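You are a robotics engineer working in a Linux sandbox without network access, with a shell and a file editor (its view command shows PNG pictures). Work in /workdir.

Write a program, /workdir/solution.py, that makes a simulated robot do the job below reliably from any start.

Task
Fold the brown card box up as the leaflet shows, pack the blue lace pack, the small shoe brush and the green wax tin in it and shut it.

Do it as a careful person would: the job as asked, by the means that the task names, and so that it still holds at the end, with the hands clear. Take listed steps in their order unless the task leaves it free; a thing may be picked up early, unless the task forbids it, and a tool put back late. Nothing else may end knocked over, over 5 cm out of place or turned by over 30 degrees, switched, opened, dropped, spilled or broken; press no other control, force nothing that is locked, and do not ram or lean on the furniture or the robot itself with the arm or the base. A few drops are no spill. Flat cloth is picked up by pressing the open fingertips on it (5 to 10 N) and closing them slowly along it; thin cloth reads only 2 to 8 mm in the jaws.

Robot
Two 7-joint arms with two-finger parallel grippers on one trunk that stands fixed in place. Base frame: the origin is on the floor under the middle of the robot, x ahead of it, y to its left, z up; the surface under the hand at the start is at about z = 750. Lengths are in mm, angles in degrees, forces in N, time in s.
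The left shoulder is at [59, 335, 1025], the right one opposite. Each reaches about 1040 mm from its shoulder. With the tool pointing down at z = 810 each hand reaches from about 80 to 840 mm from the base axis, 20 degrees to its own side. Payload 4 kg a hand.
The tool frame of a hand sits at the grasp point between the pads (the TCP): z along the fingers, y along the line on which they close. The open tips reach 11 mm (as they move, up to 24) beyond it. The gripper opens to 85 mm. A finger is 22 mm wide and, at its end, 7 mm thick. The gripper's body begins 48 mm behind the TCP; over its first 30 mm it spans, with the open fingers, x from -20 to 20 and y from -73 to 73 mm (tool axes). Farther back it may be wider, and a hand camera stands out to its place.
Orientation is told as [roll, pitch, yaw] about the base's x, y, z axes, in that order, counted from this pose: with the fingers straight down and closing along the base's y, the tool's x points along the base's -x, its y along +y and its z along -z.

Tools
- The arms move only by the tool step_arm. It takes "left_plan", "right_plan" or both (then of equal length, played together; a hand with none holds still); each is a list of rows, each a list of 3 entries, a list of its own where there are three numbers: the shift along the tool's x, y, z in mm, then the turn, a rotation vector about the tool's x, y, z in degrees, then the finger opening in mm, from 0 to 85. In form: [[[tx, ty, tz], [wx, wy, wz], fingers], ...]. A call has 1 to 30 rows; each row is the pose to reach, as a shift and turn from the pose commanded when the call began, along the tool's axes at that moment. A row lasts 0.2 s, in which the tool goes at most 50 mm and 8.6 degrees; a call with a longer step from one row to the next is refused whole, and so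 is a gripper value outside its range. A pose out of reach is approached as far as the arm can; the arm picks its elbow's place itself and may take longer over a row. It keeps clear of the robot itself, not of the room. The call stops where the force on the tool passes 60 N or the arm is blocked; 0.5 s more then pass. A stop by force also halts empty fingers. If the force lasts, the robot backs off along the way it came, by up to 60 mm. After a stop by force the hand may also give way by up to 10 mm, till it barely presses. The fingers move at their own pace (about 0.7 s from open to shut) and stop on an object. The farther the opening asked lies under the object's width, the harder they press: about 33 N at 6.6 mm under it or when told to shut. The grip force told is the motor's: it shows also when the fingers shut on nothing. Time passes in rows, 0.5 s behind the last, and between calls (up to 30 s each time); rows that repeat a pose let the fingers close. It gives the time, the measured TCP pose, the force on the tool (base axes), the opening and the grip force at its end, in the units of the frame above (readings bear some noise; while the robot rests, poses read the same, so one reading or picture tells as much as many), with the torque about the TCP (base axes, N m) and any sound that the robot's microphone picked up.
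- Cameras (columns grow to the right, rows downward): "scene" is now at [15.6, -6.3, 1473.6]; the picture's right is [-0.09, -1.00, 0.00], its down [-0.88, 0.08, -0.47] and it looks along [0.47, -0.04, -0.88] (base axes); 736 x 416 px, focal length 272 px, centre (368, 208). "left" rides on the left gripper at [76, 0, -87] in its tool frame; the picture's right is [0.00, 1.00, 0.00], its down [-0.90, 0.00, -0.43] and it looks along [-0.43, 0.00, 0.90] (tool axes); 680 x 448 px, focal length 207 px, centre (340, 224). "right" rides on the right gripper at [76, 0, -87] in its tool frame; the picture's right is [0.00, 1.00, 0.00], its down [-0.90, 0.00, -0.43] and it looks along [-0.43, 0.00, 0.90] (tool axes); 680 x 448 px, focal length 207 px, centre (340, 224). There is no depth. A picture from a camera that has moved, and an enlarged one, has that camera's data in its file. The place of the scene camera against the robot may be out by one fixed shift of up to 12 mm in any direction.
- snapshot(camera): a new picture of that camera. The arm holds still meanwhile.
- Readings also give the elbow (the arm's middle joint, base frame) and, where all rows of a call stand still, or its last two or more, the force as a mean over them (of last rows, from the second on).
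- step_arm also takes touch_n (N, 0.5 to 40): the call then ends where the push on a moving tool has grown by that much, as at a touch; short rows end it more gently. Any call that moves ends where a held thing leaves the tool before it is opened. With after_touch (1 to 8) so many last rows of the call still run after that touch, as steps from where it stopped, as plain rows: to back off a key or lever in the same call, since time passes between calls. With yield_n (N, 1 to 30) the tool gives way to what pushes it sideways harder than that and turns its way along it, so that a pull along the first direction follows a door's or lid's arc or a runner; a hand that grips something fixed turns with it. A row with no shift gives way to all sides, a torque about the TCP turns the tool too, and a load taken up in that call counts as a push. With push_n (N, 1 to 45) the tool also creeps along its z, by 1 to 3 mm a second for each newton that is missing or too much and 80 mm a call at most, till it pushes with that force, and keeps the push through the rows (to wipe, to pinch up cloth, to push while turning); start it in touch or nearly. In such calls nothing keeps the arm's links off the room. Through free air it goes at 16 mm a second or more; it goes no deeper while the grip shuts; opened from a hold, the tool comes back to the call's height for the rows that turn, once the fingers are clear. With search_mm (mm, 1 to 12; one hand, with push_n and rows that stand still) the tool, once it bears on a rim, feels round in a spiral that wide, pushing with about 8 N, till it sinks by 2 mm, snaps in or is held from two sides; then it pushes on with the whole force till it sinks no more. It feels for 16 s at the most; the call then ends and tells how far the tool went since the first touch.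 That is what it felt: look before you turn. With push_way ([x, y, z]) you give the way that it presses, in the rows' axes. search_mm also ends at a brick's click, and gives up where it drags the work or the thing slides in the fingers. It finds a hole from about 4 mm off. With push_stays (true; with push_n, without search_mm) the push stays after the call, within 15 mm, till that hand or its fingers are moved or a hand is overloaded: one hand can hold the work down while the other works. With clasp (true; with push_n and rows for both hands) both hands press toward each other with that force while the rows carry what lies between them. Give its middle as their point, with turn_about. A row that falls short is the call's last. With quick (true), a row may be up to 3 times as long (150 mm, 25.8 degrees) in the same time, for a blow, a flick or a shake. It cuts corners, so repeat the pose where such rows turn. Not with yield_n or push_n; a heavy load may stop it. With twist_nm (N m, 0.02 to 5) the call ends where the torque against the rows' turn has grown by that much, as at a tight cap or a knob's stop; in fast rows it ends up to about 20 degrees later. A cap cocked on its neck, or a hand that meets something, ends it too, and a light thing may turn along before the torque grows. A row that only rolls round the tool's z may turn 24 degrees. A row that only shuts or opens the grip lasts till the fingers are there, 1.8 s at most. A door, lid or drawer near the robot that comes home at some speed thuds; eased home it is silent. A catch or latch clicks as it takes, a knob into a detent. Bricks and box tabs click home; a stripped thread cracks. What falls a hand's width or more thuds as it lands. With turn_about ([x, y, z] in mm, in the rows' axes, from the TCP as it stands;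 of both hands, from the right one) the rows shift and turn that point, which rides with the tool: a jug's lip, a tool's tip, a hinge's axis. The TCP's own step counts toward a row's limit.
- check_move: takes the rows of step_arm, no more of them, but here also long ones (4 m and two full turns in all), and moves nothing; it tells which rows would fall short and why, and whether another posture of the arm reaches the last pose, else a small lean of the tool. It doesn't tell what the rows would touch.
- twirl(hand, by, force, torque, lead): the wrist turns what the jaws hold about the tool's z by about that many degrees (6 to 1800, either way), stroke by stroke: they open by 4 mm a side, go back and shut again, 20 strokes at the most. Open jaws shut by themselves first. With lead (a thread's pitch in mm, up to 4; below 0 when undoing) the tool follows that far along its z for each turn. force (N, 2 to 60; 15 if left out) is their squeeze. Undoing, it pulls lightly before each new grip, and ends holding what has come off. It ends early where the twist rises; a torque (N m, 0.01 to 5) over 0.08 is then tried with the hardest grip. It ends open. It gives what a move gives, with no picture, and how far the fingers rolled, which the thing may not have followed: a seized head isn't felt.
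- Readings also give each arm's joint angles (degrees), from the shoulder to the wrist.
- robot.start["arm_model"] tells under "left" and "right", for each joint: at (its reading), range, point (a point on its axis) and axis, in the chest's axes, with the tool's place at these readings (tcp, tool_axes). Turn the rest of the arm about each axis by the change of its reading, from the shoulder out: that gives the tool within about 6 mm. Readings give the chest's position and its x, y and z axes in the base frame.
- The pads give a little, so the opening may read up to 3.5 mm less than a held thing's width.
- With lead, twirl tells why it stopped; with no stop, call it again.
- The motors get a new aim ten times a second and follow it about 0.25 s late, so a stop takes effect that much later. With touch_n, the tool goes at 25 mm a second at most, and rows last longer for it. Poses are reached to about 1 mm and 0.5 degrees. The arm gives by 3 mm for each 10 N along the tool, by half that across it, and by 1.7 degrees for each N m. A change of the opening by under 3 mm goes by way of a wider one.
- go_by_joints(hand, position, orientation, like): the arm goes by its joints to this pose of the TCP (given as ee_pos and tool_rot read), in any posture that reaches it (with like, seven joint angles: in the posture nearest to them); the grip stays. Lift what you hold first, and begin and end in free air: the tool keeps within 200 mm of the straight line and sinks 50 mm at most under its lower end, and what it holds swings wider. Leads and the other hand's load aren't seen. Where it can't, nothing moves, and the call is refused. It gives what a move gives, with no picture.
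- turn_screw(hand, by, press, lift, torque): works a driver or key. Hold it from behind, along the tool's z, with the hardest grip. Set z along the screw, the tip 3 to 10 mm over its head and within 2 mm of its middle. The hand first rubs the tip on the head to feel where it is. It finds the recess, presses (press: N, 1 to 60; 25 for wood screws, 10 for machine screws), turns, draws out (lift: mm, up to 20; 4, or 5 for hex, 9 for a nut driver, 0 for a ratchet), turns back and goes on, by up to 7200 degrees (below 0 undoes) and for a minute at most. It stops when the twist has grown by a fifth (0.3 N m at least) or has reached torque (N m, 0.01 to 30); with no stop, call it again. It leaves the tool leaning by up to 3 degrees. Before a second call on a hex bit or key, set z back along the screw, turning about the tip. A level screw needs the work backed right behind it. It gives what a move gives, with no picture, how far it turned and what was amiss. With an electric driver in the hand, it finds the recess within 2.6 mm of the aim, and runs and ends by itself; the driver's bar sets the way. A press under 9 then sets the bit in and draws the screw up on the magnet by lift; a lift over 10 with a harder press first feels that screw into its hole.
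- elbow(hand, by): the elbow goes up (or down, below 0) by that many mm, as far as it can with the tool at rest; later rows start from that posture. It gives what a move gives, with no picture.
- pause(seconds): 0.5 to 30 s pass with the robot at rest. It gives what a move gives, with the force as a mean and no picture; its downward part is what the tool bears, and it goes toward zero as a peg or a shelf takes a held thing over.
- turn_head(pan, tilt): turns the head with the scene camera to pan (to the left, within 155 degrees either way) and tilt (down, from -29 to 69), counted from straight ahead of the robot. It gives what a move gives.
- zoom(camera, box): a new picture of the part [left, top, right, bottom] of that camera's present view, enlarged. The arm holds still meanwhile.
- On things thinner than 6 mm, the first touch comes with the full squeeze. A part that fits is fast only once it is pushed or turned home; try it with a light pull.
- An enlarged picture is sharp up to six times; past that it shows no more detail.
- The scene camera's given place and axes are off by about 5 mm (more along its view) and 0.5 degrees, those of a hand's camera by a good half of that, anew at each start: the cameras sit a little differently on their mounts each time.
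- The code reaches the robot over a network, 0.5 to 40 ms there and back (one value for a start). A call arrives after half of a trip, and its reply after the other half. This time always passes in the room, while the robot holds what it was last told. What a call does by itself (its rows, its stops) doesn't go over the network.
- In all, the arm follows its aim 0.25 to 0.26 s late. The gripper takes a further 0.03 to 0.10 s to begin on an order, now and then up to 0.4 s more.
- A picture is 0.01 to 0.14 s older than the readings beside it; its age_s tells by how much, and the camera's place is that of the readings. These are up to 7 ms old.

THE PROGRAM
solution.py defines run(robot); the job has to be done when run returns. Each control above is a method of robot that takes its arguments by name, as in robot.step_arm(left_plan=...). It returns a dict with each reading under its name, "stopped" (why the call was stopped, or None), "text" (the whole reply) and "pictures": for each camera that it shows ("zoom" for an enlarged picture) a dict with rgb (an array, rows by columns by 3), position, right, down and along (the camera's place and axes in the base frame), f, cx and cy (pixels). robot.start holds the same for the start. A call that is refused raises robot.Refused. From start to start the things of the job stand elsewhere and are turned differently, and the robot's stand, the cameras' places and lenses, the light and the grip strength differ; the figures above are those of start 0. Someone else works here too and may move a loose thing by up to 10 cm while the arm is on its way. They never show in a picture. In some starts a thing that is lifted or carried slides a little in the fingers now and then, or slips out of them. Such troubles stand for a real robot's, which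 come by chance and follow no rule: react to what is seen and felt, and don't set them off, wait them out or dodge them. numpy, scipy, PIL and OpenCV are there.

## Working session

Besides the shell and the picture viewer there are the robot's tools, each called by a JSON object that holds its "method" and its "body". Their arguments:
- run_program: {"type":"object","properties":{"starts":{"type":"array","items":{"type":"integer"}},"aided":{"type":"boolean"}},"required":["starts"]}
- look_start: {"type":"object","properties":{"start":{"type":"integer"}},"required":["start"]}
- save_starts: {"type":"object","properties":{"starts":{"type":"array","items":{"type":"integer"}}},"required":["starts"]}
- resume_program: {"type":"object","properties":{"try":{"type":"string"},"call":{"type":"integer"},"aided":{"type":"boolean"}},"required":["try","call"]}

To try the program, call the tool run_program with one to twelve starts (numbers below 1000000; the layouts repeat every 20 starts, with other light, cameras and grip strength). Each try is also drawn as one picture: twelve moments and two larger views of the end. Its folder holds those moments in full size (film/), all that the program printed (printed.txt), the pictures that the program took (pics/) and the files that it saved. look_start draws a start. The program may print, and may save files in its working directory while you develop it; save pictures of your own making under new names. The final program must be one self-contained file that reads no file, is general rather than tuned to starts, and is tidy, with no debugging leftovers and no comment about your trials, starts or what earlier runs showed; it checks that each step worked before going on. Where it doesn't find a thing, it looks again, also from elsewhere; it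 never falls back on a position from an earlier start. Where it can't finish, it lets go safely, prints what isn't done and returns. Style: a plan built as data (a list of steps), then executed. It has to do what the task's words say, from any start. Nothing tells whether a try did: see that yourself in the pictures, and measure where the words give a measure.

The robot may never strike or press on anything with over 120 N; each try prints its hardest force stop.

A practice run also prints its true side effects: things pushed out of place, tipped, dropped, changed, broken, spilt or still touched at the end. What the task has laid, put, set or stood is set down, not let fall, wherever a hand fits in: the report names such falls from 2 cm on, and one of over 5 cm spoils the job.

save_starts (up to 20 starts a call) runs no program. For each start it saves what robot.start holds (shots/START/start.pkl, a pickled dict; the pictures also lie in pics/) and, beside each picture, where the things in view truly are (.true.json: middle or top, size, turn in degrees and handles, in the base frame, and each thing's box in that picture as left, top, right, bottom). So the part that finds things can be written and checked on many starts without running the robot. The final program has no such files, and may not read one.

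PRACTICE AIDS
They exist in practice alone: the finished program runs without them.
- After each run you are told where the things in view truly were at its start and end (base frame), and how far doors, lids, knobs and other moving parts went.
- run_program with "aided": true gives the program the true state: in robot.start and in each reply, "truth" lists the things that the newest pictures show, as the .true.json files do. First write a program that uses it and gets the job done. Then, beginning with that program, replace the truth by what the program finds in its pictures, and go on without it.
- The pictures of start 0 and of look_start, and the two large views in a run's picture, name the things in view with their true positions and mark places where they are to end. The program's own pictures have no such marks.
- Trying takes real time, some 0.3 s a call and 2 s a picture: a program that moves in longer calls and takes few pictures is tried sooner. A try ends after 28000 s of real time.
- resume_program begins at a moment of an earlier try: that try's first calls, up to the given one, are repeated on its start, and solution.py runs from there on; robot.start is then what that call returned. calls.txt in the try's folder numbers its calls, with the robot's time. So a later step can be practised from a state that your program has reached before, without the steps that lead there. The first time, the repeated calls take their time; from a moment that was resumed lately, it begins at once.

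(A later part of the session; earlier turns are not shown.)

{"method": "run_program", "body": {"starts": [212,213,214,215,216,217,218,219,226,223,227,228], "aided": false}}

```text
start 212: the program ran to its end; ended at 500 s after 273 calls; force stops 0; side effects: none; picture: runs/044_start212/film.png
truly, at the start (base frame, mm): brown card box middle [523.0, -67.0, 751.0], turned -172.0 degrees; blue lace pack middle [353.0, 296.0, 759.0], turned 119.0 degrees; brown card box inside top [523.0, -69.0, 753.0], turned -172.0 degrees; small shoe brush middle [410.0, 142.0, 760.0], turned -7.0 degrees; green wax tin middle [518.0, 276.0, 760.0], turned 62.0 degrees; brown card box right side middle [413.0, -83.0, 751.0], turned to 0.0 degrees (shut 90.0, open 0.0); brown card box right front ear middle [398.0, 18.0, 751.0], turned to -0.0 degrees (shut 90.0, open 0.0); brown card box front wall middle [508.0, 33.0, 751.0], turned to -0.0 degrees (shut 90.0, open 0.0); brown card box right back ear middle [428.0, -183.0, 751.0], turned to 0.0 degrees (shut 90.0, open 0.0); brown card box back wall middle [537.0, -167.0, 751.0], turned to -0.0 degrees (shut 90.0, open 0.0); brown card box wall top middle [504.0, 60.0, 751.0], turned to -0.0 degrees (shut 90.0, open 0.0); brown card box inner wall middle [500.0, 86.0, 751.0], turned to 0.0 degrees (shut 90.0, open 0.0); brown card box left side middle [632.0, -51.0, 751.0], turned to 0.0 degrees (shut 90.0, open 0.0); brown card box left front ear middle [617.0, 50.0, 751.0], turned to -0.0 degrees (shut 90.0, open 0.0); brown card box left back ear middle [647.0, -150.0, 751.0], turned to 0.0 degrees (shut 90.0, open 0.0); brown card box right lid wing middle [453.0, -279.0, 751.0], turned to 0.0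 degrees (shut 90.0, open 0.0)
truly, at the end (base frame, mm): brown card box middle [433.0, -72.0, 751.0], turned 180.0 degrees; blue lace pack middle [402.0, -48.0, 762.0], turned 180.0 degrees; small shoe brush middle [404.0, -106.0, 763.0], turned 0.0 degrees; green wax tin middle [478.0, -77.0, 763.0], turned 62.0 degrees; brown card box wall top middle [433.0, 2.0, 800.0], turned to 87.0 degrees (shut 90.0, open 0.0); brown card box front wall middle [433.0, 5.0, 776.0], turned to 89.4 degrees (shut 90.0, open 0.0); brown card box lid flap middle [433.0, -7.0, 780.0], turned to 87.1 degrees (shut 90.0, open 0.0); brown card box inner wall middle [433.0, -2.0, 776.0], turned to 92.2 degrees (shut 90.0, open 0.0); brown card box right front ear middle [376.0, 2.0, 776.0], turned to 89.6 degrees (shut 90.0, open 0.0); brown card box lid middle [433.0, -79.0, 800.0], turned to 92.5 degrees (shut 90.0, open 0.0); brown card box right lid wing middle [352.0, -76.0, 781.0], turned to 92.1 degrees (shut 90.0, open 0.0); brown card box left lid wing middle [514.0, -76.0, 781.0], turned to 93.7 degrees (shut 90.0, open 0.0); brown card box right side middle [346.0, -72.0, 776.0], turned to 89.2 degrees (shut 90.0, open 0.0); brown card box left side middle [520.0, -72.0, 776.0], turned to 89.2 degrees (shut 90.0, open 0.0); brown card box back wall middle [433.0, -150.0, 776.0], turned to 87.4 degrees (shut 90.0, open 0.0); brown card box right back ear middle [373.0, -145.0, 776.0], turned to 89.4 degrees (shut 90.0, open 0.0)
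truly, parts that move: brown card box right side turns from 90 (shut) to 0 (open) degrees: 0 at the start, 0 to 149.9 on the way, 89.2 at the end; brown card box right front ear turns from 90 (shut) to 0 (open) degrees: -0 at the start, -41.3 to 155.9 on the way, 89.6 at the end; brown card box front wall turns from 90 (shut) to 0 (open) degrees: -0 at the start, -0 to 90.7 on the way, 89.4 at the end; brown card box right back ear turns from 90 (shut) to 0 (open) degrees: 0 at the start, -41.2 to 165.3 on the way, 89.4 at the end; brown card box back wall turns from 90 (shut) to 0 (open) degrees: -0 at the start, -0.9 to 90.7 on the way, 87.4 at the end; brown card box wall top turns from 90 (shut) to 0 (open) degrees: -0 at the start, -0 to 96.4 on the way, 87 at the end; brown card box inner wall turns from 90 (shut) to 0 (open) degrees: 0 at the start, 0 to 100 on the way, 92.2 at the end; brown card box left side turns from 90 (shut) to 0 (open) degrees: 0 at the start, 0 to 147.3 on the way, 89.2 at the end
The box is folded, packed and shut.

start 213: the program ran to its end; ended at 508 s after 278 calls; force stops 0; side effects: none; picture: runs/044_start213/film.png
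truly, at the start (base frame, mm): brown card box middle [457.0, -134.0, 751.0], turned 134.0 degrees; blue lace pack middle [392.0, 86.0, 759.0], turned -172.0 degrees; brown card box inside top [455.0, -135.0, 753.0], turned 134.0 degrees; small shoe brush middle [427.0, 232.0, 760.0], turned -120.0 degrees; green wax tin middle [520.0, 91.0, 760.0], turned -97.0 degrees; brown card box left back ear middle [462.0, -283.0, 751.0], turned to 0.0 degrees (shut 90.0, open 0.0); brown card box left side middle [534.0, -213.0, 751.0], turned to 0.0 degrees (shut 90.0, open 0.0); brown card box back wall middle [385.0, -205.0, 751.0], turned to 0.0 degrees (shut 90.0, open 0.0); brown card box left lid wing middle [385.0, -345.0, 751.0], turned to 0.0 degrees (shut 90.0, open 0.0); brown card box left front ear middle [607.0, -141.0, 751.0], turned to -0.0 degrees (shut 90.0, open 0.0); brown card box lid middle [316.0, -271.0, 751.0], turned to 0.0 degrees (shut 90.0, open 0.0); brown card box right front ear middle [452.0, 17.0, 751.0], turned to -0.0 degrees (shut 90.0, open 0.0); leaflet middle [756.0, -187.0, 883.0], turned -93.0 degrees; brown card box front wall middle [529.0, -64.0, 751.0], turned to -0.0 degrees (shut 90.0, open 0.0); brown card box wall top middle [548.0, -44.0, 751.0], turned to 0.0 degrees (shut 90.0, open 0.0); brown card box right back ear middle [308.0, -125.0, 751.0], turned to 0.0 degrees (shut 90.0, open 0.0)
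truly, at the end (base frame, mm): brown card box middle [432.0, -69.0, 751.0], turned -180.0 degrees; blue lace pack middle [403.0, -45.0, 762.0], turned -180.0 degrees; brown card box inside top [432.0, -70.0, 753.0], turned -180.0 degrees; small shoe brush middle [406.0, -104.0, 763.0], turned -180.0 degrees; green wax tin middle [477.0, -74.0, 763.0], turned -97.0 degrees; brown card box wall top middle [431.0, 5.0, 800.0], turned to 86.2 degrees (shut 90.0, open 0.0); brown card box front wall middle [431.0, 8.0, 776.0], turned to 89.4 degrees (shut 90.0, open 0.0); brown card box lid flap middle [431.0, -3.0, 781.0], turned to 87.3 degrees (shut 90.0, open 0.0); brown card box inner wall middle [431.0, 1.0, 776.0], turned to 92.9 degrees (shut 90.0, open 0.0); brown card box lid middle [432.0, -76.0, 800.0], turned to 92.2 degrees (shut 90.0, open 0.0); brown card box left lid wing middle [512.0, -72.0, 782.0], turned to 94.2 degrees (shut 90.0, open 0.0); brown card box right lid wing middle [351.0, -73.0, 782.0], turned to 94.0 degrees (shut 90.0, open 0.0); brown card box left side middle [518.0, -68.0, 776.0], turned to 89.2 degrees (shut 90.0, open 0.0); brown card box right side middle [345.0, -69.0, 776.0], turned to 89.2 degrees (shut 90.0, open 0.0); brown card box back wall middle [432.0, -146.0, 776.0], turned to 87.3 degrees (shut 90.0, open 0.0); brown card box left back ear middle [492.0, -142.0, 776.0], turned to 89.4 degrees (shut 90.0, open 0.0)
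truly, parts that move: brown card box left back ear turns from 90 (shut) to 0 (open) degrees: 0 at the start, -30.6 to 162.2 on the way, 89.4 at the end; brown card box left side turns from 90 (shut) to 0 (open) degrees: 0 at the start, 0 to 147.4 on the way, 89.2 at the end; brown card box back wall turns from 90 (shut) to 0 (open) degrees: 0 at the start, -0.8 to 90.6 on the way, 87.3 at the end; brown card box left lid wing turns from 90 (shut) to 0 (open) degrees: 0 at the start, 0 to 172 on the way, 94.2 at the end; brown card box left front ear turns from 90 (shut) to 0 (open) degrees: -0 at the start, -30.6 to 154.4 on the way, 89.6 at the end; brown card box lid turns from 90 (shut) to 0 (open) degrees: 0 at the start, -0.4 to 92.2 on the way, 92.2 at the end; brown card box right front ear turns from 90 (shut) to 0 (open) degrees: -0 at the start, -43.5 to 155.9 on the way, 89.6 at the end; brown card box front wall turns from 90 (shut) to 0 (open) degrees: -0 at the start, -0 to 90.7 on the way, 89.4 at the end
Trying to shut the lid: the fingers do not bear on the front wall.
Trying to shut the lid: the lid stands open.
The box is folded, packed and shut.

start 214: the program ran to its end; ended at 480 s after 271 calls; force stops 0; side effects: none; picture: runs/044_start214/film.png
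truly, at the start (base frame, mm): brown card box middle [423.0, -54.0, 751.0], turned -166.0 degrees; blue lace pack middle [461.0, 252.0, 759.0], turned 20.0 degrees; brown card box inside top [423.0, -56.0, 753.0], turned -166.0 degrees; small shoe brush middle [485.0, 340.0, 760.0], turned 137.0 degrees; green wax tin middle [588.0, 132.0, 760.0], turned 80.0 degrees; brown card box left back ear middle [555.0, -124.0, 751.0], turned to 0.0 degrees (shut 90.0, open 0.0); brown card box back wall middle [448.0, -152.0, 751.0], turned to -0.0 degrees (shut 90.0, open 0.0); brown card box left side middle [530.0, -27.0, 751.0], turned to 0.0 degrees (shut 90.0, open 0.0); brown card box left lid wing middle [569.0, -223.0, 751.0], turned to 0.0 degrees (shut 90.0, open 0.0); brown card box lid middle [471.0, -245.0, 751.0], turned to 0.0 degrees (shut 90.0, open 0.0); leaflet middle [791.0, -141.0, 883.0], turned -86.0 degrees; brown card box left front ear middle [504.0, 72.0, 751.0], turned to -0.0 degrees (shut 90.0, open 0.0); brown card box right back ear middle [341.0, -179.0, 751.0], turned to 0.0 degrees (shut 90.0, open 0.0); brown card box front wall middle [398.0, 43.0, 751.0], turned to -0.0 degrees (shut 90.0, open 0.0); brown card box lid flap middle [494.0, -333.0, 751.0], turned to 0.0 degrees (shut 90.0, open 0.0); brown card box right side middle [316.0, -82.0, 751.0], turned to 0.0 degrees (shut 90.0, open 0.0)
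truly, at the end (base frame, mm): brown card box middle [431.0, -66.0, 751.0], turned -180.0 degrees; blue lace pack middle [403.0, -40.0, 762.0], turned 0.0 degrees; brown card box inside top [431.0, -68.0, 753.0], turned -180.0 degrees; small shoe brush middle [400.0, -97.0, 763.0], turned -180.0 degrees; green wax tin middle [475.0, -68.0, 763.0], turned 81.0 degrees; brown card box wall top middle [430.0, 8.0, 800.0], turned to 86.3 degrees (shut 90.0, open 0.0); brown card box front wall middle [430.0, 11.0, 776.0], turned to 89.4 degrees (shut 90.0, open 0.0); brown card box lid flap middle [430.0, -1.0, 780.0], turned to 86.9 degrees (shut 90.0, open 0.0); brown card box inner wall middle [430.0, 4.0, 776.0], turned to 92.8 degrees (shut 90.0, open 0.0); brown card box lid middle [431.0, -73.0, 799.0], turned to 92.7 degrees (shut 90.0, open 0.0); brown card box left lid wing middle [512.0, -69.0, 781.0], turned to 93.2 degrees (shut 90.0, open 0.0); brown card box right lid wing middle [349.0, -71.0, 781.0], turned to 91.7 degrees (shut 90.0, open 0.0); brown card box left side middle [518.0, -65.0, 776.0], turned to 89.2 degrees (shut 90.0, open 0.0); brown card box right side middle [344.0, -67.0, 776.0], turned to 90.2 degrees (shut 90.0, open 0.0); brown card box back wall middle [431.0, -144.0, 776.0], turned to 87.4 degrees (shut 90.0, open 0.0); brown card box left back ear middle [491.0, -139.0, 776.0], turned to 89.4 degrees (shut 90.0, open 0.0)
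truly, parts that move: brown card box left back ear turns from 90 (shut) to 0 (open) degrees: 0 at the start, -38.7 to 156.8 on the way, 89.4 at the end; brown card box back wall turns from 90 (shut) to 0 (open) degrees: -0 at the start, -0.6 to 90.6 on the way, 87.4 at the end; brown card box left side turns from 90 (shut) to 0 (open) degrees: 0 at the start, 0 to 149.4 on the way, 89.2 at the end; brown card box left lid wing turns from 90 (shut) to 0 (open) degrees: 0 at the start, 0 to 172 on the way, 93.2 at the end; brown card box lid turns from 90 (shut) to 0 (open) degrees: 0 at the start, -0.3 to 92.7 on the way, 92.7 at the end; brown card box left front ear turns from 90 (shut) to 0 (open) degrees: -0 at the start, -38.8 to 151 on the way, 89.6 at the end; brown card box right back ear turns from 90 (shut) to 0 (open) degrees: 0 at the start, -57 to 162.5 on the way, 89.4 at the end; brown card box front wall turns from 90 (shut) to 0 (open) degrees: -0 at the start, -0 to 90.6 on the way, 89.4 at the end
The box is folded, packed and shut.

start 215: the program ran to its end; ended at 494 s after 267 calls; force stops 0; side effects: none; picture: runs/044_start215/film.png
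truly, at the start (base frame, mm): brown card box middle [425.0, -106.0, 751.0], turned 154.0 degrees; blue lace pack middle [421.0, 231.0, 759.0], turned -81.0 degrees; brown card box inside top [424.0, -107.0, 753.0], turned 154.0 degrees; small shoe brush middle [489.0, 143.0, 760.0], turned 90.0 degrees; green wax tin middle [605.0, 138.0, 760.0], turned 0.0 degrees; brown card box left side middle [525.0, -153.0, 751.0], turned to 0.0 degrees (shut 90.0, open 0.0); brown card box left back ear middle [482.0, -244.0, 751.0], turned to 0.0 degrees (shut 90.0, open 0.0); brown card box back wall middle [382.0, -197.0, 751.0], turned to 0.0 degrees (shut 90.0, open 0.0); brown card box left front ear middle [569.0, -61.0, 751.0], turned to -0.0 degrees (shut 90.0, open 0.0); brown card box left lid wing middle [430.0, -329.0, 751.0], turned to 0.0 degrees (shut 90.0, open 0.0); leaflet middle [773.0, -177.0, 883.0], turned -79.0 degrees; brown card box front wall middle [469.0, -15.0, 751.0], turned to -0.0 degrees (shut 90.0, open 0.0); brown card box lid middle [341.0, -283.0, 751.0], turned to 0.0 degrees (shut 90.0, open 0.0); brown card box wall top middle [480.0, 10.0, 751.0], turned to 0.0 degrees (shut 90.0, open 0.0); brown card box inner wall middle [492.0, 34.0, 751.0], turned to 0.0 degrees (shut 90.0, open 0.0); brown card box right side middle [325.0, -58.0, 751.0], turned to -0.0 degrees (shut 90.0, open 0.0)
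truly, at the end (base frame, mm): brown card box middle [432.0, -67.0, 751.0], turned 180.0 degrees; green wax tin middle [477.0, -71.0, 763.0], turned 0.0 degrees; brown card box wall top middle [432.0, 6.0, 800.0], turned to 85.5 degrees (shut 90.0, open 0.0); brown card box front wall middle [433.0, 10.0, 776.0], turned to 89.4 degrees (shut 90.0, open 0.0); brown card box lid flap middle [432.0, -2.0, 781.0], turned to 87.3 degrees (shut 90.0, open 0.0); brown card box inner wall middle [432.0, 3.0, 776.0], turned to 93.6 degrees (shut 90.0, open 0.0); brown card box lid middle [432.0, -74.0, 800.0], turned to 92.2 degrees (shut 90.0, open 0.0); brown card box right lid wing middle [352.0, -71.0, 782.0], turned to 94.7 degrees (shut 90.0, open 0.0); brown card box left lid wing middle [513.0, -71.0, 782.0], turned to 93.9 degrees (shut 90.0, open 0.0); brown card box right side middle [346.0, -67.0, 776.0], turned to 90.2 degrees (shut 90.0, open 0.0); brown card box left side middle [519.0, -67.0, 776.0], turned to 89.2 degrees (shut 90.0, open 0.0); brown card box back wall middle [432.0, -145.0, 776.0], turned to 87.3 degrees (shut 90.0, open 0.0); brown card box right back ear middle [373.0, -140.0, 775.0], turned to 89.4 degrees (shut 90.0, open 0.0); brown card box left back ear middle [492.0, -141.0, 776.0], turned to 89.4 degrees (shut 90.0, open 0.0); brass lace tip middle [348.0, -685.0, 753.0], turned -90.0 degrees; leaflet middle [773.0, -177.0, 883.0], turned -79.0 degrees
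truly, parts that move: brown card box left side turns from 90 (shut) to 0 (open) degrees: 0 at the start, 0 to 146.6 on the way, 89.2 at the end; brown card box left back ear turns from 90 (shut) to 0 (open) degrees: 0 at the start, -27.9 to 158.2 on the way, 89.4 at the end; brown card box back wall turns from 90 (shut) to 0 (open) degrees: 0 at the start, -0.8 to 90.6 on the way, 87.3 at the end; brown card box left front ear turns from 90 (shut) to 0 (open) degrees: -0 at the start, -27.9 to 151.2 on the way, 89.6 at the end; brown card box left lid wing turns from 90 (shut) to 0 (open) degrees: 0 at the start, -0.6 to 172 on the way, 93.9 at the end; brown card box front wall turns from 90 (shut) to 0 (open) degrees: -0 at the start, -0 to 90.6 on the way, 89.4 at the end; brown card box lid turns from 90 (shut) to 0 (open) degrees: 0 at the start, -0.4 to 92.2 on the way, 92.2 at the end; brown card box wall top turns from 90 (shut) to 0 (open) degrees: 0 at the start, 0 to 97.1 on the way, 85.5 at the end
The box is folded, packed and shut.

start 216: the program ran to its end; ended at 487 s after 267 calls; force stops 0; side effects: none; picture: runs/044_start216/film.png
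truly, at the start (base frame, mm): brown card box middle [436.0, -103.0, 751.0], turned 150.0 degrees; blue lace pack middle [352.0, 171.0, 759.0], turned -145.0 degrees; brown card box inside top [435.0, -105.0, 753.0], turned 150.0 degrees; small shoe brush middle [558.0, 254.0, 760.0], turned -159.0 degrees; green wax tin middle [468.0, 153.0, 760.0], turned 162.0 degrees; brown card box back wall middle [385.0, -190.0, 751.0], turned to 0.0 degrees (shut 90.0, open 0.0); brown card box left back ear middle [481.0, -245.0, 751.0], turned to 0.0 degrees (shut 90.0, open 0.0); brown card box left side middle [532.0, -159.0, 751.0], turned to 0.0 degrees (shut 90.0, open 0.0); brown card box lid middle [337.0, -272.0, 751.0], turned to 0.0 degrees (shut 90.0, open 0.0); brown card box right back ear middle [290.0, -134.0, 751.0], turned to 0.0 degrees (shut 90.0, open 0.0); brown card box right side middle [341.0, -47.0, 751.0], turned to -0.0 degrees (shut 90.0, open 0.0); brown card box front wall middle [487.0, -16.0, 751.0], turned to -0.0 degrees (shut 90.0, open 0.0); brown card box left lid wing middle [422.0, -326.0, 751.0], turned to 0.0 degrees (shut 90.0, open 0.0); brown card box right front ear middle [393.0, 41.0, 751.0], turned to -0.0 degrees (shut 90.0, open 0.0); brown card box left front ear middle [583.0, -71.0, 751.0], turned to -0.0 degrees (shut 90.0, open 0.0); brown card box inner wall middle [515.0, 31.0, 751.0], turned to 0.0 degrees (shut 90.0, open 0.0)
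truly, at the end (base frame, mm): brown card box middle [434.0, -65.0, 751.0], turned 180.0 degrees; blue lace pack middle [405.0, -40.0, 762.0], turned -180.0 degrees; brown card box inside top [434.0, -66.0, 753.0], turned 180.0 degrees; small shoe brush middle [405.0, -95.0, 763.0], turned 180.0 degrees; green wax tin middle [479.0, -67.0, 763.0], turned 162.0 degrees; brown card box wall top middle [434.0, 9.0, 800.0], turned to 87.6 degrees (shut 90.0, open 0.0); brown card box front wall middle [434.0, 12.0, 776.0], turned to 89.4 degrees (shut 90.0, open 0.0); brown card box lid flap middle [434.0, 1.0, 780.0], turned to 87.1 degrees (shut 90.0, open 0.0); brown card box inner wall middle [434.0, 5.0, 776.0], turned to 91.5 degrees (shut 90.0, open 0.0); brown card box lid middle [434.0, -72.0, 800.0], turned to 92.5 degrees (shut 90.0, open 0.0); brown card box right lid wing middle [354.0, -68.0, 781.0], turned to 94.8 degrees (shut 90.0, open 0.0); brown card box left lid wing middle [515.0, -69.0, 781.0], turned to 93.9 degrees (shut 90.0, open 0.0); brown card box right side middle [348.0, -64.0, 776.0], turned to 90.2 degrees (shut 90.0, open 0.0); brown card box left side middle [521.0, -65.0, 776.0], turned to 89.2 degrees (shut 90.0, open 0.0); brown card box back wall middle [434.0, -142.0, 776.0], turned to 87.4 degrees (shut 90.0, open 0.0); brown card box right back ear middle [374.0, -138.0, 775.0], turned to 89.4 degrees (shut 90.0, open 0.0)
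truly, parts that move: brown card box back wall turns from 90 (shut) to 0 (open) degrees: 0 at the start, -0.6 to 90.7 on the way, 87.4 at the end; brown card box left back ear turns from 90 (shut) to 0 (open) degrees: 0 at the start, -38.3 to 159.8 on the way, 89.4 at the end; brown card box left side turns from 90 (shut) to 0 (open) degrees: 0 at the start, 0 to 149.3 on the way, 89.2 at the end; brown card box lid turns from 90 (shut) to 0 (open) degrees: 0 at the start, -0.3 to 92.5 on the way, 92.5 at the end; brown card box right back ear turns from 90 (shut) to 0 (open) degrees: 0 at the start, -58.5 to 166.2 on the way, 89.4 at the end; brown card box right side turns from 90 (shut) to 0 (open) degrees: -0 at the start, -0 to 154.7 on the way, 90.2 at the end; brown card box front wall turns from 90 (shut) to 0 (open) degrees: -0 at the start, -0 to 90.7 on the way, 89.4 at the end; brown card box left lid wing turns from 90 (shut) to 0 (open) degrees: 0 at the start, 0 to 172 on the way, 93.9 at the end
The box is folded, packed and shut.

start 217: the program ran to its end; ended at 489 s after 271 calls; force stops 0; side effects: none; picture: runs/044_start217/film.png
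truly, at the start (base frame, mm): brown card box middle [443.0, -96.0, 751.0], turned 157.0 degrees; blue lace pack middle [426.0, 358.0, 759.0], turned -126.0 degrees; brown card box inside top [442.0, -97.0, 753.0], turned 157.0 degrees; small shoe brush middle [385.0, 159.0, 760.0], turned -179.0 degrees; green wax tin middle [581.0, 169.0, 760.0], turned 143.0 degrees; leaflet middle [716.0, -145.0, 883.0], turned -100.0 degrees; brown card box left side middle [545.0, -139.0, 751.0], turned to 0.0 degrees (shut 90.0, open 0.0); brown card box left front ear middle [585.0, -44.0, 751.0], turned to -0.0 degrees (shut 90.0, open 0.0); brown card box front wall middle [482.0, -3.0, 751.0], turned to -0.0 degrees (shut 90.0, open 0.0); brown card box wall top middle [493.0, 22.0, 751.0], turned to -0.0 degrees (shut 90.0, open 0.0); brown card box inner wall middle [503.0, 47.0, 751.0], turned to 0.0 degrees (shut 90.0, open 0.0); brown card box left back ear middle [506.0, -231.0, 751.0], turned to 0.0 degrees (shut 90.0, open 0.0); brown card box back wall middle [404.0, -189.0, 751.0], turned to -0.0 degrees (shut 90.0, open 0.0); brown card box right side middle [341.0, -53.0, 751.0], turned to -0.0 degrees (shut 90.0, open 0.0); brown card box right front ear middle [381.0, 42.0, 751.0], turned to -0.0 degrees (shut 90.0, open 0.0); brown card box right back ear middle [302.0, -145.0, 751.0], turned to 0.0 degrees (shut 90.0, open 0.0)
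truly, at the end (base frame, mm): brown card box middle [435.0, -67.0, 751.0], turned -179.0 degrees; blue lace pack middle [407.0, -45.0, 762.0], turned -179.0 degrees; brown card box inside top [435.0, -69.0, 753.0], turned -179.0 degrees; small shoe brush middle [410.0, -101.0, 763.0], turned -179.0 degrees; green wax tin middle [482.0, -71.0, 763.0], turned 144.0 degrees; brown card box wall top middle [434.0, 6.0, 800.0], turned to 85.9 degrees (shut 90.0, open 0.0); brown card box front wall middle [434.0, 10.0, 776.0], turned to 89.4 degrees (shut 90.0, open 0.0); brown card box lid flap middle [434.0, -2.0, 780.0], turned to 87.1 degrees (shut 90.0, open 0.0); brown card box inner wall middle [434.0, 2.0, 776.0], turned to 93.2 degrees (shut 90.0, open 0.0); brown card box lid middle [435.0, -74.0, 800.0], turned to 92.5 degrees (shut 90.0, open 0.0); brown card box right lid wing middle [354.0, -72.0, 781.0], turned to 94.3 degrees (shut 90.0, open 0.0); brown card box left lid wing middle [515.0, -71.0, 781.0], turned to 94.6 degrees (shut 90.0, open 0.0); brown card box right side middle [348.0, -68.0, 776.0], turned to 90.1 degrees (shut 90.0, open 0.0); brown card box left side middle [522.0, -66.0, 776.0], turned to 89.2 degrees (shut 90.0, open 0.0); brown card box back wall middle [436.0, -145.0, 776.0], turned to 87.4 degrees (shut 90.0, open 0.0); brown card box right back ear middle [376.0, -141.0, 775.0], turned to 89.4 degrees (shut 90.0, open 0.0)
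truly, parts that move: brown card box left side turns from 90 (shut) to 0 (open) degrees: 0 at the start, 0 to 149.2 on the way, 89.2 at the end; brown card box left front ear turns from 90 (shut) to 0 (open) degrees: -0 at the start, -38.1 to 154.4 on the way, 89.6 at the end; brown card box front wall turns from 90 (shut) to 0 (open) degrees: -0 at the start, -0 to 90.6 on the way, 89.4 at the end; brown card box wall top turns from 90 (shut) to 0 (open) degrees: -0 at the start, -0 to 97.3 on the way, 85.9 at the end; brown card box inner wall turns from 90 (shut) to 0 (open) degrees: 0 at the start, 0 to 109.9 on the way, 93.2 at the end; brown card box left back ear turns from 90 (shut) to 0 (open) degrees: 0 at the start, -38 to 158.1 on the way, 89.4 at the end; brown card box back wall turns from 90 (shut) to 0 (open) degrees: -0 at the start, -1 to 90.6 on the way, 87.4 at the end; brown card box right side turns from 90 (shut) to 0 (open) degrees: -0 at the start, -0 to 157.6 on the way, 90.1 at the end
The box is folded, packed and shut.

start 218: the program ran to its end; ended at 512 s after 281 calls; force stops 0; side effects: none; picture: runs/044_start218/film.png
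truly, at the start (base frame, mm): brown card box middle [424.0, -24.0, 751.0], turned 157.0 degrees; blue lace pack middle [472.0, 258.0, 759.0], turned -44.0 degrees; brown card box inside top [424.0, -26.0, 753.0], turned 157.0 degrees; small shoe brush middle [329.0, 232.0, 760.0], turned 139.0 degrees; green wax tin middle [624.0, 202.0, 760.0], turned -164.0 degrees; brown card box back wall middle [386.0, -117.0, 751.0], turned to 0.0 degrees (shut 90.0, open 0.0); brown card box left back ear middle [488.0, -159.0, 751.0], turned to 0.0 degrees (shut 90.0, open 0.0); brown card box left side middle [527.0, -67.0, 751.0], turned to 0.0 degrees (shut 90.0, open 0.0); brown card box left lid wing middle [441.0, -247.0, 751.0], turned to 0.0 degrees (shut 90.0, open 0.0); brown card box lid middle [349.0, -205.0, 751.0], turned to 0.0 degrees (shut 90.0, open 0.0); brown card box right back ear middle [284.0, -74.0, 751.0], turned to 0.0 degrees (shut 90.0, open 0.0); brown card box right side middle [322.0, 18.0, 751.0], turned to -0.0 degrees (shut 90.0, open 0.0); brown card box front wall middle [463.0, 69.0, 751.0], turned to -0.0 degrees (shut 90.0, open 0.0); brown card box left front ear middle [566.0, 28.0, 751.0], turned to -0.0 degrees (shut 90.0, open 0.0); brown card box right lid wing middle [255.0, -170.0, 751.0], turned to 0.0 degrees (shut 90.0, open 0.0); brown card box lid flap middle [314.0, -289.0, 751.0], turned to 0.0 degrees (shut 90.0, open 0.0)
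truly, at the end (base frame, mm): brown card box middle [430.0, -73.0, 751.0], turned -180.0 degrees; small shoe brush middle [400.0, -107.0, 763.0], turned -180.0 degrees; green wax tin middle [474.0, -78.0, 763.0], turned -165.0 degrees; brown card box wall top middle [430.0, 1.0, 800.0], turned to 86.4 degrees (shut 90.0, open 0.0); brown card box front wall middle [430.0, 4.0, 776.0], turned to 89.4 degrees (shut 90.0, open 0.0); brown card box lid flap middle [430.0, -8.0, 781.0], turned to 87.3 degrees (shut 90.0, open 0.0); brown card box inner wall middle [430.0, -3.0, 776.0], turned to 92.7 degrees (shut 90.0, open 0.0); brown card box right front ear middle [372.0, 0.0, 775.0], turned to 89.6 degrees (shut 90.0, open 0.0); brown card box lid middle [430.0, -80.0, 800.0], turned to 92.2 degrees (shut 90.0, open 0.0); brown card box left lid wing middle [511.0, -76.0, 782.0], turned to 93.3 degrees (shut 90.0, open 0.0); brown card box right lid wing middle [349.0, -77.0, 782.0], turned to 93.3 degrees (shut 90.0, open 0.0); brown card box left side middle [517.0, -72.0, 776.0], turned to 89.1 degrees (shut 90.0, open 0.0); brown card box right side middle [344.0, -73.0, 776.0], turned to 90.1 degrees (shut 90.0, open 0.0); brown card box back wall middle [431.0, -150.0, 776.0], turned to 87.3 degrees (shut 90.0, open 0.0); brown card box left back ear middle [491.0, -146.0, 776.0], turned to 89.4 degrees (shut 90.0, open 0.0); brown card box right back ear middle [371.0, -147.0, 775.0], turned to 89.4 degrees (shut 90.0, open 0.0)
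truly, parts that move: brown card box back wall turns from 90 (shut) to 0 (open) degrees: 0 at the start, -0.9 to 90.6 on the way, 87.3 at the end; brown card box left back ear turns from 90 (shut) to 0 (open) degrees: 0 at the start, -35.8 to 162.2 on the way, 89.4 at the end; brown card box left side turns from 90 (shut) to 0 (open) degrees: 0 at the start, 0 to 148.7 on the way, 89.1 at the end; brown card box left lid wing turns from 90 (shut) to 0 (open) degrees: 0 at the start, 0 to 172 on the way, 93.3 at the end; brown card box lid turns from 90 (shut) to 0 (open) degrees: 0 at the start, -0.3 to 92.2 on the way, 92.2 at the end; brown card box right back ear turns from 90 (shut) to 0 (open) degrees: 0 at the start, -60.6 to 163.5 on the way, 89.4 at the end; brown card box right side turns from 90 (shut) to 0 (open) degrees: -0 at the start, -0 to 155.3 on the way, 90.1 at the end; brown card box front wall turns from 90 (shut) to 0 (open) degrees: -0 at the start, -0 to 90.7 on the way, 89.4 at the end
Trying to raise the far side: the right hand lost its hold.
Trying to raise the far side: the far side stands at only 0 degrees.
The box is folded, packed and shut.

start 219: the program ran to its end; ended at 506 s after 271 calls; force stops 0; side effects: none; picture: runs/044_start219/film.png
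truly, at the start (base frame, mm): brown card box middle [345.0, 40.0, 751.0], turned -174.0 degrees; blue lace pack middle [588.0, 339.0, 759.0], turned 80.0 degrees; brown card box inside top [345.0, 39.0, 753.0], turned -174.0 degrees; small shoe brush middle [451.0, 329.0, 760.0], turned -86.0 degrees; green wax tin middle [347.0, 337.0, 760.0], turned 41.0 degrees; brown card box back wall middle [356.0, -60.0, 751.0], turned to -0.0 degrees (shut 90.0, open 0.0); brown card box left side middle [455.0, 52.0, 751.0], turned to 0.0 degrees (shut 90.0, open 0.0); brown card box left back ear middle [466.0, -47.0, 751.0], turned to 0.0 degrees (shut 90.0, open 0.0); brown card box front wall middle [334.0, 141.0, 751.0], turned to -0.0 degrees (shut 90.0, open 0.0); brown card box right side middle [235.0, 28.0, 751.0], turned to 0.0 degrees (shut 90.0, open 0.0); brown card box left front ear middle [444.0, 154.0, 751.0], turned to -0.0 degrees (shut 90.0, open 0.0); brown card box right back ear middle [246.0, -71.0, 751.0], turned to 0.0 degrees (shut 90.0, open 0.0); brown card box wall top middle [331.0, 168.0, 751.0], turned to -0.0 degrees (shut 90.0, open 0.0); brown card box lid middle [366.0, -155.0, 751.0], turned to 0.0 degrees (shut 90.0, open 0.0); brown card box inner wall middle [328.0, 195.0, 751.0], turned to 0.0 degrees (shut 90.0, open 0.0); brown card box left lid wing middle [466.0, -147.0, 751.0], turned to 0.0 degrees (shut 90.0, open 0.0)
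truly, at the end (base frame, mm): brown card box middle [414.0, -65.0, 751.0], turned -179.0 degrees; green wax tin middle [459.0, -67.0, 763.0], turned 42.0 degrees; brown card box wall top middle [413.0, 9.0, 800.0], turned to 86.7 degrees (shut 90.0, open 0.0); brown card box lid flap middle [414.0, 0.0, 783.0], turned to 88.0 degrees (shut 90.0, open 0.0); brown card box front wall middle [413.0, 12.0, 776.0], turned to 89.4 degrees (shut 90.0, open 0.0); brown card box inner wall middle [413.0, 5.0, 776.0], turned to 92.5 degrees (shut 90.0, open 0.0); brown card box lid middle [415.0, -72.0, 801.0], turned to 91.4 degrees (shut 90.0, open 0.0); brown card box right lid wing middle [333.0, -70.0, 783.0], turned to 92.5 degrees (shut 90.0, open 0.0); brown card box right side middle [328.0, -66.0, 776.0], turned to 90.0 degrees (shut 90.0, open 0.0); brown card box left side middle [501.0, -64.0, 776.0], turned to 89.3 degrees (shut 90.0, open 0.0); leaflet middle [667.0, -4.0, 883.0], turned -87.0 degrees; brown card box back wall middle [416.0, -142.0, 776.0], turned to 87.3 degrees (shut 90.0, open 0.0); brass lace tip middle [298.0, -585.0, 753.0], turned -90.0 degrees
truly, parts that move: brown card box back wall turns from 90 (shut) to 0 (open) degrees: -0 at the start, -0.9 to 90.6 on the way, 87.3 at the end; brown card box left side turns from 90 (shut) to 0 (open) degrees: 0 at the start, 0 to 148.9 on the way, 89.3 at the end; brown card box left back ear turns from 90 (shut) to 0 (open) degrees: 0 at the start, -36.9 to 162.3 on the way, 89.4 at the end; brown card box front wall turns from 90 (shut) to 0 (open) degrees: -0 at the start, -0 to 90.7 on the way, 89.4 at the end; brown card box right side turns from 90 (shut) to 0 (open) degrees: 0 at the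 start, 0 to 153.3 on the way, 90 at the end; brown card box left front ear turns from 90 (shut) to 0 (open) degrees: -0 at the start, -37 to 156.3 on the way, 89.6 at the end; brown card box right back ear turns from 90 (shut) to 0 (open) degrees: 0 at the start, -54.1 to 157.2 on the way, 89.4 at the end; brown card box wall top turns from 90 (shut) to 0 (open) degrees: -0 at the start, -0 to 97.1 on the way, 86.7 at the end
The box is folded, packed and shut.

start 226: the program ran to its end; ended at 515 s after 271 calls; force stops 0; side effects: none; picture: runs/044_start226/film.png
truly, at the start (base frame, mm): brown card box middle [379.0, -95.0, 751.0], turned -148.0 degrees; blue lace pack middle [467.0, 269.0, 759.0], turned -88.0 degrees; brown card box inside top [380.0, -96.0, 753.0], turned -148.0 degrees; small shoe brush middle [576.0, 180.0, 760.0], turned 27.0 degrees; green wax tin middle [555.0, 284.0, 760.0], turned -43.0 degrees; brown card box left back ear middle [525.0, -122.0, 751.0], turned to 0.0 degrees (shut 90.0, open 0.0); brown card box left lid wing middle [569.0, -211.0, 751.0], turned to 0.0 degrees (shut 90.0, open 0.0); brown card box back wall middle [432.0, -180.0, 751.0], turned to -0.0 degrees (shut 90.0, open 0.0); leaflet middle [714.0, -126.0, 883.0], turned -79.0 degrees; brown card box lid middle [482.0, -262.0, 751.0], turned to 0.0 degrees (shut 90.0, open 0.0); brown card box left side middle [473.0, -36.0, 751.0], turned to 0.0 degrees (shut 90.0, open 0.0); brown card box lid flap middle [530.0, -339.0, 751.0], turned to 0.0 degrees (shut 90.0, open 0.0); brown card box right lid wing middle [398.0, -317.0, 751.0], turned to 0.0 degrees (shut 90.0, open 0.0); brown card box right back ear middle [338.0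, -238.0, 751.0], turned to 0.0 degrees (shut 90.0, open 0.0); brown card box right side middle [285.0, -153.0, 751.0], turned to 0.0 degrees (shut 90.0, open 0.0); brown card box left front ear middle [419.0, 51.0, 751.0], turned to -0.0 degrees (shut 90.0, open 0.0)
truly, at the end (base frame, mm): brown card box middle [435.0, -71.0, 751.0], turned 180.0 degrees; blue lace pack middle [410.0, -47.0, 762.0], turned 180.0 degrees; small shoe brush middle [414.0, -108.0, 763.0], turned 1.0 degrees; green wax tin middle [486.0, -75.0, 763.0], turned -44.0 degrees; brown card box wall top middle [436.0, 3.0, 800.0], turned to 88.6 degrees (shut 90.0, open 0.0); brown card box lid flap middle [436.0, -5.0, 782.0], turned to 87.7 degrees (shut 90.0, open 0.0); brown card box front wall middle [436.0, 6.0, 776.0], turned to 89.4 degrees (shut 90.0, open 0.0); brown card box inner wall middle [436.0, -1.0, 776.0], turned to 90.6 degrees (shut 90.0, open 0.0); brown card box right front ear middle [378.0, 3.0, 775.0], turned to 89.6 degrees (shut 90.0, open 0.0); brown card box lid middle [435.0, -78.0, 801.0], turned to 91.7 degrees (shut 90.0, open 0.0); brown card box right lid wing middle [355.0, -74.0, 782.0], turned to 95.0 degrees (shut 90.0, open 0.0); brown card box left lid wing middle [516.0, -75.0, 782.0], turned to 94.3 degrees (shut 90.0, open 0.0); brown card box right side middle [349.0, -71.0, 776.0], turned to 90.2 degrees (shut 90.0, open 0.0); brown card box left side middle [522.0, -71.0, 776.0], turned to 89.2 degrees (shut 90.0, open 0.0); brown card box back wall middle [435.0, -148.0, 776.0], turned to 87.3 degrees (shut 90.0, open 0.0); brown card box right back ear middle [376.0, -144.0, 775.0], turned to 89.4 degrees (shut 90.0, open 0.0)
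truly, parts that move: brown card box left back ear turns from 90 (shut) to 0 (open) degrees: 0 at the start, -32.6 to 160 on the way, 89.4 at the end; brown card box left lid wing turns from 90 (shut) to 0 (open) degrees: 0 at the start, 0 to 172 on the way, 94.3 at the end; brown card box back wall turns from 90 (shut) to 0 (open) degrees: -0 at the start, -1 to 90.6 on the way, 87.3 at the end; brown card box lid turns from 90 (shut) to 0 (open) degrees: 0 at the start, -0.4 to 91.7 on the way, 91.7 at the end; brown card box left side turns from 90 (shut) to 0 (open) degrees: 0 at the start, 0 to 147.9 on the way, 89.2 at the end; brown card box lid flap turns from 90 (shut) to 0 (open) degrees: 0 at the start, -0.2 to 103.9 on the way, 87.7 at the end; brown card box right lid wing turns from 90 (shut) to 0 (open) degrees: 0 at the start, -0.1 to 172 on the way, 95 at the end; brown card box right back ear turns from 90 (shut) to 0 (open) degrees: 0 at the start, -61.8 to 160.1 on the way, 89.4 at the end
The box is folded, packed and shut.

start 223: the program ran to its end; ended at 513 s after 284 calls; force stops 0; side effects: none; picture: runs/044_start223/film.png
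truly, at the start (base frame, mm): brown card box middle [473.0, -114.0, 751.0], turned -180.0 degrees; blue lace pack middle [308.0, 67.0, 759.0], turned -61.0 degrees; brown card box inside top [473.0, -116.0, 753.0], turned -180.0 degrees; small shoe brush middle [642.0, 154.0, 760.0], turned 157.0 degrees; green wax tin middle [464.0, 183.0, 760.0], turned -89.0 degrees; brown card box inner wall middle [472.0, 41.0, 751.0], turned to 0.0 degrees (shut 90.0, open 0.0); brown card box back wall middle [474.0, -215.0, 751.0], turned to -0.0 degrees (shut 90.0, open 0.0); brown card box right back ear middle [364.0, -215.0, 751.0], turned to 0.0 degrees (shut 90.0, open 0.0); brown card box wall top middle [472.0, 14.0, 751.0], turned to -0.0 degrees (shut 90.0, open 0.0); brown card box right side middle [363.0, -115.0, 751.0], turned to 0.0 degrees (shut 90.0, open 0.0); brown card box lid middle [475.0, -311.0, 751.0], turned to 0.0 degrees (shut 90.0, open 0.0); brown card box front wall middle [473.0, -14.0, 751.0], turned to -0.0 degrees (shut 90.0, open 0.0); brown card box right lid wing middle [374.0, -314.0, 751.0], turned to 0.0 degrees (shut 90.0, open 0.0); brown card box left front ear middle [583.0, -11.0, 751.0], turned to -0.0 degrees (shut 90.0, open 0.0); brown card box left back ear middle [585.0, -214.0, 751.0], turned to 0.0 degrees (shut 90.0, open 0.0); brown card box left side middle [584.0, -114.0, 751.0], turned to 0.0 degrees (shut 90.0, open 0.0)
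truly, at the end (base frame, mm): brown card box middle [432.0, -65.0, 751.0], turned -180.0 degrees; blue lace pack middle [399.0, -44.0, 762.0], turned 0.0 degrees; brown card box inside top [432.0, -67.0, 753.0], turned -180.0 degrees; small shoe brush middle [401.0, -100.0, 763.0], turned -179.0 degrees; green wax tin middle [476.0, -68.0, 763.0], turned -89.0 degrees; brown card box wall top middle [431.0, 8.0, 800.0], turned to 86.4 degrees (shut 90.0, open 0.0); brown card box front wall middle [431.0, 12.0, 776.0], turned to 89.4 degrees (shut 90.0, open 0.0); brown card box lid flap middle [431.0, 0.0, 782.0], turned to 87.6 degrees (shut 90.0, open 0.0); brown card box inner wall middle [431.0, 5.0, 776.0], turned to 92.8 degrees (shut 90.0, open 0.0); brown card box lid middle [432.0, -72.0, 801.0], turned to 91.8 degrees (shut 90.0, open 0.0); brown card box left lid wing middle [513.0, -68.0, 782.0], turned to 94.2 degrees (shut 90.0, open 0.0); brown card box right lid wing middle [351.0, -70.0, 782.0], turned to 92.5 degrees (shut 90.0, open 0.0); brown card box left side middle [519.0, -64.0, 776.0], turned to 89.1 degrees (shut 90.0, open 0.0); brown card box right side middle [345.0, -66.0, 776.0], turned to 89.9 degrees (shut 90.0, open 0.0); brown card box back wall middle [432.0, -143.0, 776.0], turned to 87.3 degrees (shut 90.0, open 0.0); brown card box left back ear middle [492.0, -138.0, 776.0], turned to 89.4 degrees (shut 90.0, open 0.0)
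truly, parts that move: brown card box inner wall turns from 90 (shut) to 0 (open) degrees: 0 at the start, 0 to 109.6 on the way, 92.8 at the end; brown card box back wall turns from 90 (shut) to 0 (open) degrees: -0 at the start, -0.8 to 90.6 on the way, 87.3 at the end; brown card box right back ear turns from 90 (shut) to 0 (open) degrees: 0 at the start, -53.8 to 164.7 on the way, 89.4 at the end; brown card box wall top turns from 90 (shut) to 0 (open) degrees: -0 at the start, -0 to 97.5 on the way, 86.4 at the end; brown card box right side turns from 90 (shut) to 0 (open) degrees: 0 at the start, 0 to 153.3 on the way, 89.9 at the end; brown card box lid turns from 90 (shut) to 0 (open) degrees: 0 at the start, -0.3 to 91.8 on the way, 91.8 at the end; brown card box front wall turns from 90 (shut) to 0 (open) degrees: -0 at the start, -0 to 90.7 on the way, 89.4 at the end; brown card box right lid wing turns from 90 (shut) to 0 (open) degrees: 0 at the start, -0.1 to 172 on the way, 92.5 at the end
The box is folded, packed and shut.

start 227: the program ran to its end; ended at 572 s after 321 calls; force stops 0; side effects: none; picture: runs/044_start227/film.png
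truly, at the start (base frame, mm): brown card box middle [373.0, -41.0, 751.0], turned -172.0 degrees; blue lace pack middle [424.0, 238.0, 759.0], turned 87.0 degrees; brown card box inside top [374.0, -43.0, 753.0], turned -172.0 degrees; small shoe brush middle [587.0, 201.0, 760.0], turned 87.0 degrees; green wax tin middle [629.0, 86.0, 760.0], turned -162.0 degrees; brown card box left back ear middle [496.0, -126.0, 751.0], turned to 0.0 degrees (shut 90.0, open 0.0); brown card box left side middle [483.0, -26.0, 751.0], turned to 0.0 degrees (shut 90.0, open 0.0); brown card box back wall middle [387.0, -141.0, 751.0], turned to -0.0 degrees (shut 90.0, open 0.0); brown card box left lid wing middle [499.0, -225.0, 751.0], turned to 0.0 degrees (shut 90.0, open 0.0); brown card box lid middle [399.0, -235.0, 751.0], turned to -0.0 degrees (shut 90.0, open 0.0); brown card box left front ear middle [469.0, 75.0, 751.0], turned to -0.0 degrees (shut 90.0, open 0.0); brown card box front wall middle [360.0, 59.0, 751.0], turned to -0.0 degrees (shut 90.0, open 0.0); brown card box right back ear middle [277.0, -155.0, 751.0], turned to 0.0 degrees (shut 90.0, open 0.0); leaflet middle [712.0, -223.0, 883.0], turned -103.0 degrees; brown card box right side middle [264.0, -56.0, 751.0], turned to 0.0 degrees (shut 90.0, open 0.0); brown card box wall top middle [356.0, 86.0, 751.0], turned to -0.0 degrees (shut 90.0, open 0.0)
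truly, at the end (base frame, mm): brown card box middle [430.0, -70.0, 751.0], turned -180.0 degrees; small shoe brush middle [399.0, -103.0, 763.0], turned 0.0 degrees; green wax tin middle [472.0, -70.0, 763.0], turned -162.0 degrees; brown card box wall top middle [430.0, 4.0, 800.0], turned to 83.6 degrees (shut 90.0, open 0.0); brown card box front wall middle [430.0, 7.0, 776.0], turned to 89.4 degrees (shut 90.0, open 0.0); brown card box inner wall middle [430.0, 0.0, 777.0], turned to 95.5 degrees (shut 90.0, open 0.0); brown card box lid flap middle [430.0, -4.0, 778.0], turned to 86.4 degrees (shut 90.0, open 0.0); brown card box right front ear middle [373.0, 4.0, 776.0], turned to 89.6 degrees (shut 90.0, open 0.0); brown card box lid middle [430.0, -77.0, 799.0], turned to 93.3 degrees (shut 90.0, open 0.0); brown card box left lid wing middle [511.0, -74.0, 780.0], turned to 94.0 degrees (shut 90.0, open 0.0); brown card box right lid wing middle [349.0, -74.0, 780.0], turned to 93.4 degrees (shut 90.0, open 0.0); brown card box left side middle [517.0, -69.0, 776.0], turned to 89.3 degrees (shut 90.0, open 0.0); brown card box right side middle [344.0, -70.0, 776.0], turned to 89.3 degrees (shut 90.0, open 0.0); brown card box back wall middle [431.0, -147.0, 776.0], turned to 87.4 degrees (shut 90.0, open 0.0); brown card box left back ear middle [490.0, -143.0, 776.0], turned to 89.5 degrees (shut 90.0, open 0.0); leaflet middle [712.0, -223.0, 883.0], turned -103.0 degrees
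truly, parts that move: brown card box left back ear turns from 90 (shut) to 0 (open) degrees: 0 at the start, -44.2 to 156.3 on the way, 89.5 at the end; brown card box left side turns from 90 (shut) to 0 (open) degrees: 0 at the start, 0 to 150.7 on the way, 89.3 at the end; brown card box back wall turns from 90 (shut) to 0 (open) degrees: -0 at the start, -0.7 to 90.6 on the way, 87.4 at the end; brown card box left lid wing turns from 90 (shut) to 0 (open) degrees: 0 at the start, -0.1 to 172 on the way, 94 at the end; brown card box lid turns from 90 (shut) to 0 (open) degrees: -0 at the start, -0.4 to 93.3 on the way, 93.3 at the end; brown card box left front ear turns from 90 (shut) to 0 (open) degrees: -0 at the start, -42.9 to 151.3 on the way, 89.6 at the end; brown card box front wall turns from 90 (shut) to 0 (open) degrees: -0 at the start, -0 to 90.8 on the way, 89.4 at the end; brown card box right back ear turns from 90 (shut) to 0 (open) degrees: 0 at the start, -41.9 to 162.8 on the way, 89.5 at the end
Trying to raise the far side: the right hand lost its hold.
Trying to raise the far side: the far side stands at only 2 degrees.
Trying to pack the small shoe brush: the left hand lost its hold.
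Trying to pack the small shoe brush: not in place in the box: small shoe brush.
The box is folded, packed and shut.

start 228: the program ran to its end; ended at 368 s after 215 calls; force stops 0; side effects: none; picture: runs/044_start228/film.png
truly, at the start (base frame, mm): brown card box middle [451.0, -60.0, 751.0], turned -179.0 degrees; blue lace pack middle [413.0, 253.0, 759.0], turned 87.0 degrees; brown card box inside top [451.0, -62.0, 753.0], turned -179.0 degrees; small shoe brush middle [543.0, 218.0, 760.0], turned -24.0 degrees; green wax tin middle [257.0, 79.0, 760.0], turned 103.0 degrees; brown card box left back ear middle [563.0, -159.0, 751.0], turned to 0.0 degrees (shut 90.0, open 0.0); leaflet middle [721.0, -65.0, 883.0], turned -82.0 degrees; brown card box left side middle [561.0, -58.0, 751.0], turned to 0.0 degrees (shut 90.0, open 0.0); brown card box back wall middle [452.0, -161.0, 751.0], turned to -0.0 degrees (shut 90.0, open 0.0); brown card box left lid wing middle [554.0, -258.0, 751.0], turned to 0.0 degrees (shut 90.0, open 0.0); brown card box lid middle [454.0, -256.0, 751.0], turned to 0.0 degrees (shut 90.0, open 0.0); brown card box left front ear middle [560.0, 44.0, 751.0], turned to -0.0 degrees (shut 90.0, open 0.0); brown card box front wall middle [449.0, 41.0, 751.0], turned to -0.0 degrees (shut 90.0, open 0.0); brown card box right back ear middle [342.0, -162.0, 751.0], turned to 0.0 degrees (shut 90.0, open 0.0); brown card box right side middle [340.0, -62.0, 751.0], turned to 0.0 degrees (shut 90.0, open 0.0); brown card box wall top middle [449.0, 68.0, 751.0], turned to -0.0 degrees (shut 90.0, open 0.0)
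truly, at the end (base frame, mm): brown card box middle [434.0, -194.0, 752.0], turned -180.0 degrees; blue lace pack middle [413.0, 253.0, 759.0], turned 87.0 degrees; brown card box inside top [434.0, -195.0, 753.0], turned -180.0 degrees; small shoe brush middle [543.0, 218.0, 760.0], turned -24.0 degrees; green wax tin middle [257.0, 79.0, 760.0], turned 103.0 degrees; brown card box wall top middle [433.0, -87.0, 793.0], turned to 38.3 degrees (shut 90.0, open 0.0); brown card box inner wall middle [433.0, -110.0, 804.0], turned to 71.0 degrees (shut 90.0, open 0.0); brown card box front wall middle [433.0, -102.0, 770.0], turned to 51.7 degrees (shut 90.0, open 0.0); brown card box right front ear middle [375.0, -119.0, 777.0], turned to 86.2 degrees (shut 90.0, open 0.0); brown card box left front ear middle [494.0, -118.0, 779.0], turned to 85.9 degrees (shut 90.0, open 0.0); brown card box lid middle [435.0, -390.0, 751.0], turned to 0.1 degrees (shut 90.0, open 0.0); brown card box lid flap middle [436.0, -481.0, 752.0], turned to 0.1 degrees (shut 90.0, open 0.0); brown card box right lid wing middle [335.0, -394.0, 752.0], turned to 0.1 degrees (shut 90.0, open 0.0); brown card box left lid wing middle [535.0, -392.0, 752.0], turned to 1.4 degrees (shut 90.0, open 0.0); brown card box left back ear middle [497.0, -266.0, 779.0], turned to 90.8 degrees (shut 90.0, open 0.0); brown card box right back ear middle [374.0, -267.0, 777.0], turned to 91.0 degrees (shut 90.0, open 0.0)
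truly, parts that move: brown card box left back ear turns from 90 (shut) to 0 (open) degrees: 0 at the start, -27.9 to 158.3 on the way, 90.8 at the end; brown card box left side turns from 90 (shut) to 0 (open) degrees: 0 at the start, 0 to 146.7 on the way, 82.2 at the end; brown card box back wall turns from 90 (shut) to 0 (open) degrees: -0 at the start, -1 to 2.9 on the way, -0.2 at the end; brown card box left lid wing turns from 90 (shut) to 0 (open) degrees: 0 at the start, 0 to 1.8 on the way, 1.4 at the end; brown card box lid turns from 90 (shut) to 0 (open) degrees: 0 at the start, -0.3 to 0.7 on the way, 0.1 at the end; brown card box left front ear turns from 90 (shut) to 0 (open) degrees: -0 at the start, -27.9 to 154.7 on the way, 85.9 at the end; brown card box front wall turns from 90 (shut) to 0 (open) degrees: -0 at the start, -0 to 90.7 on the way, 51.7 at the end; brown card box right back ear turns from 90 (shut) to 0 (open) degrees: 0 at the start, -56.1 to 158.6 on the way, 91 at the end
Trying to roll the front wall over into its slots: the tabs did not click.
Trying to roll the front wall over into its slots: the tabs did not click.
Trying to roll the front wall over into its slots: the tabs did not click.
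Trying to roll the front wall over into its slots: the tabs did not click.
Not done: roll the front wall over into its slots; raise the back wall; fold the far wing in; fold the near wing in; fold the flap in; pack the blue lace pack; pack the small shoe brush; pack the green wax tin; see that all three things lie in place; shut the lid.
```

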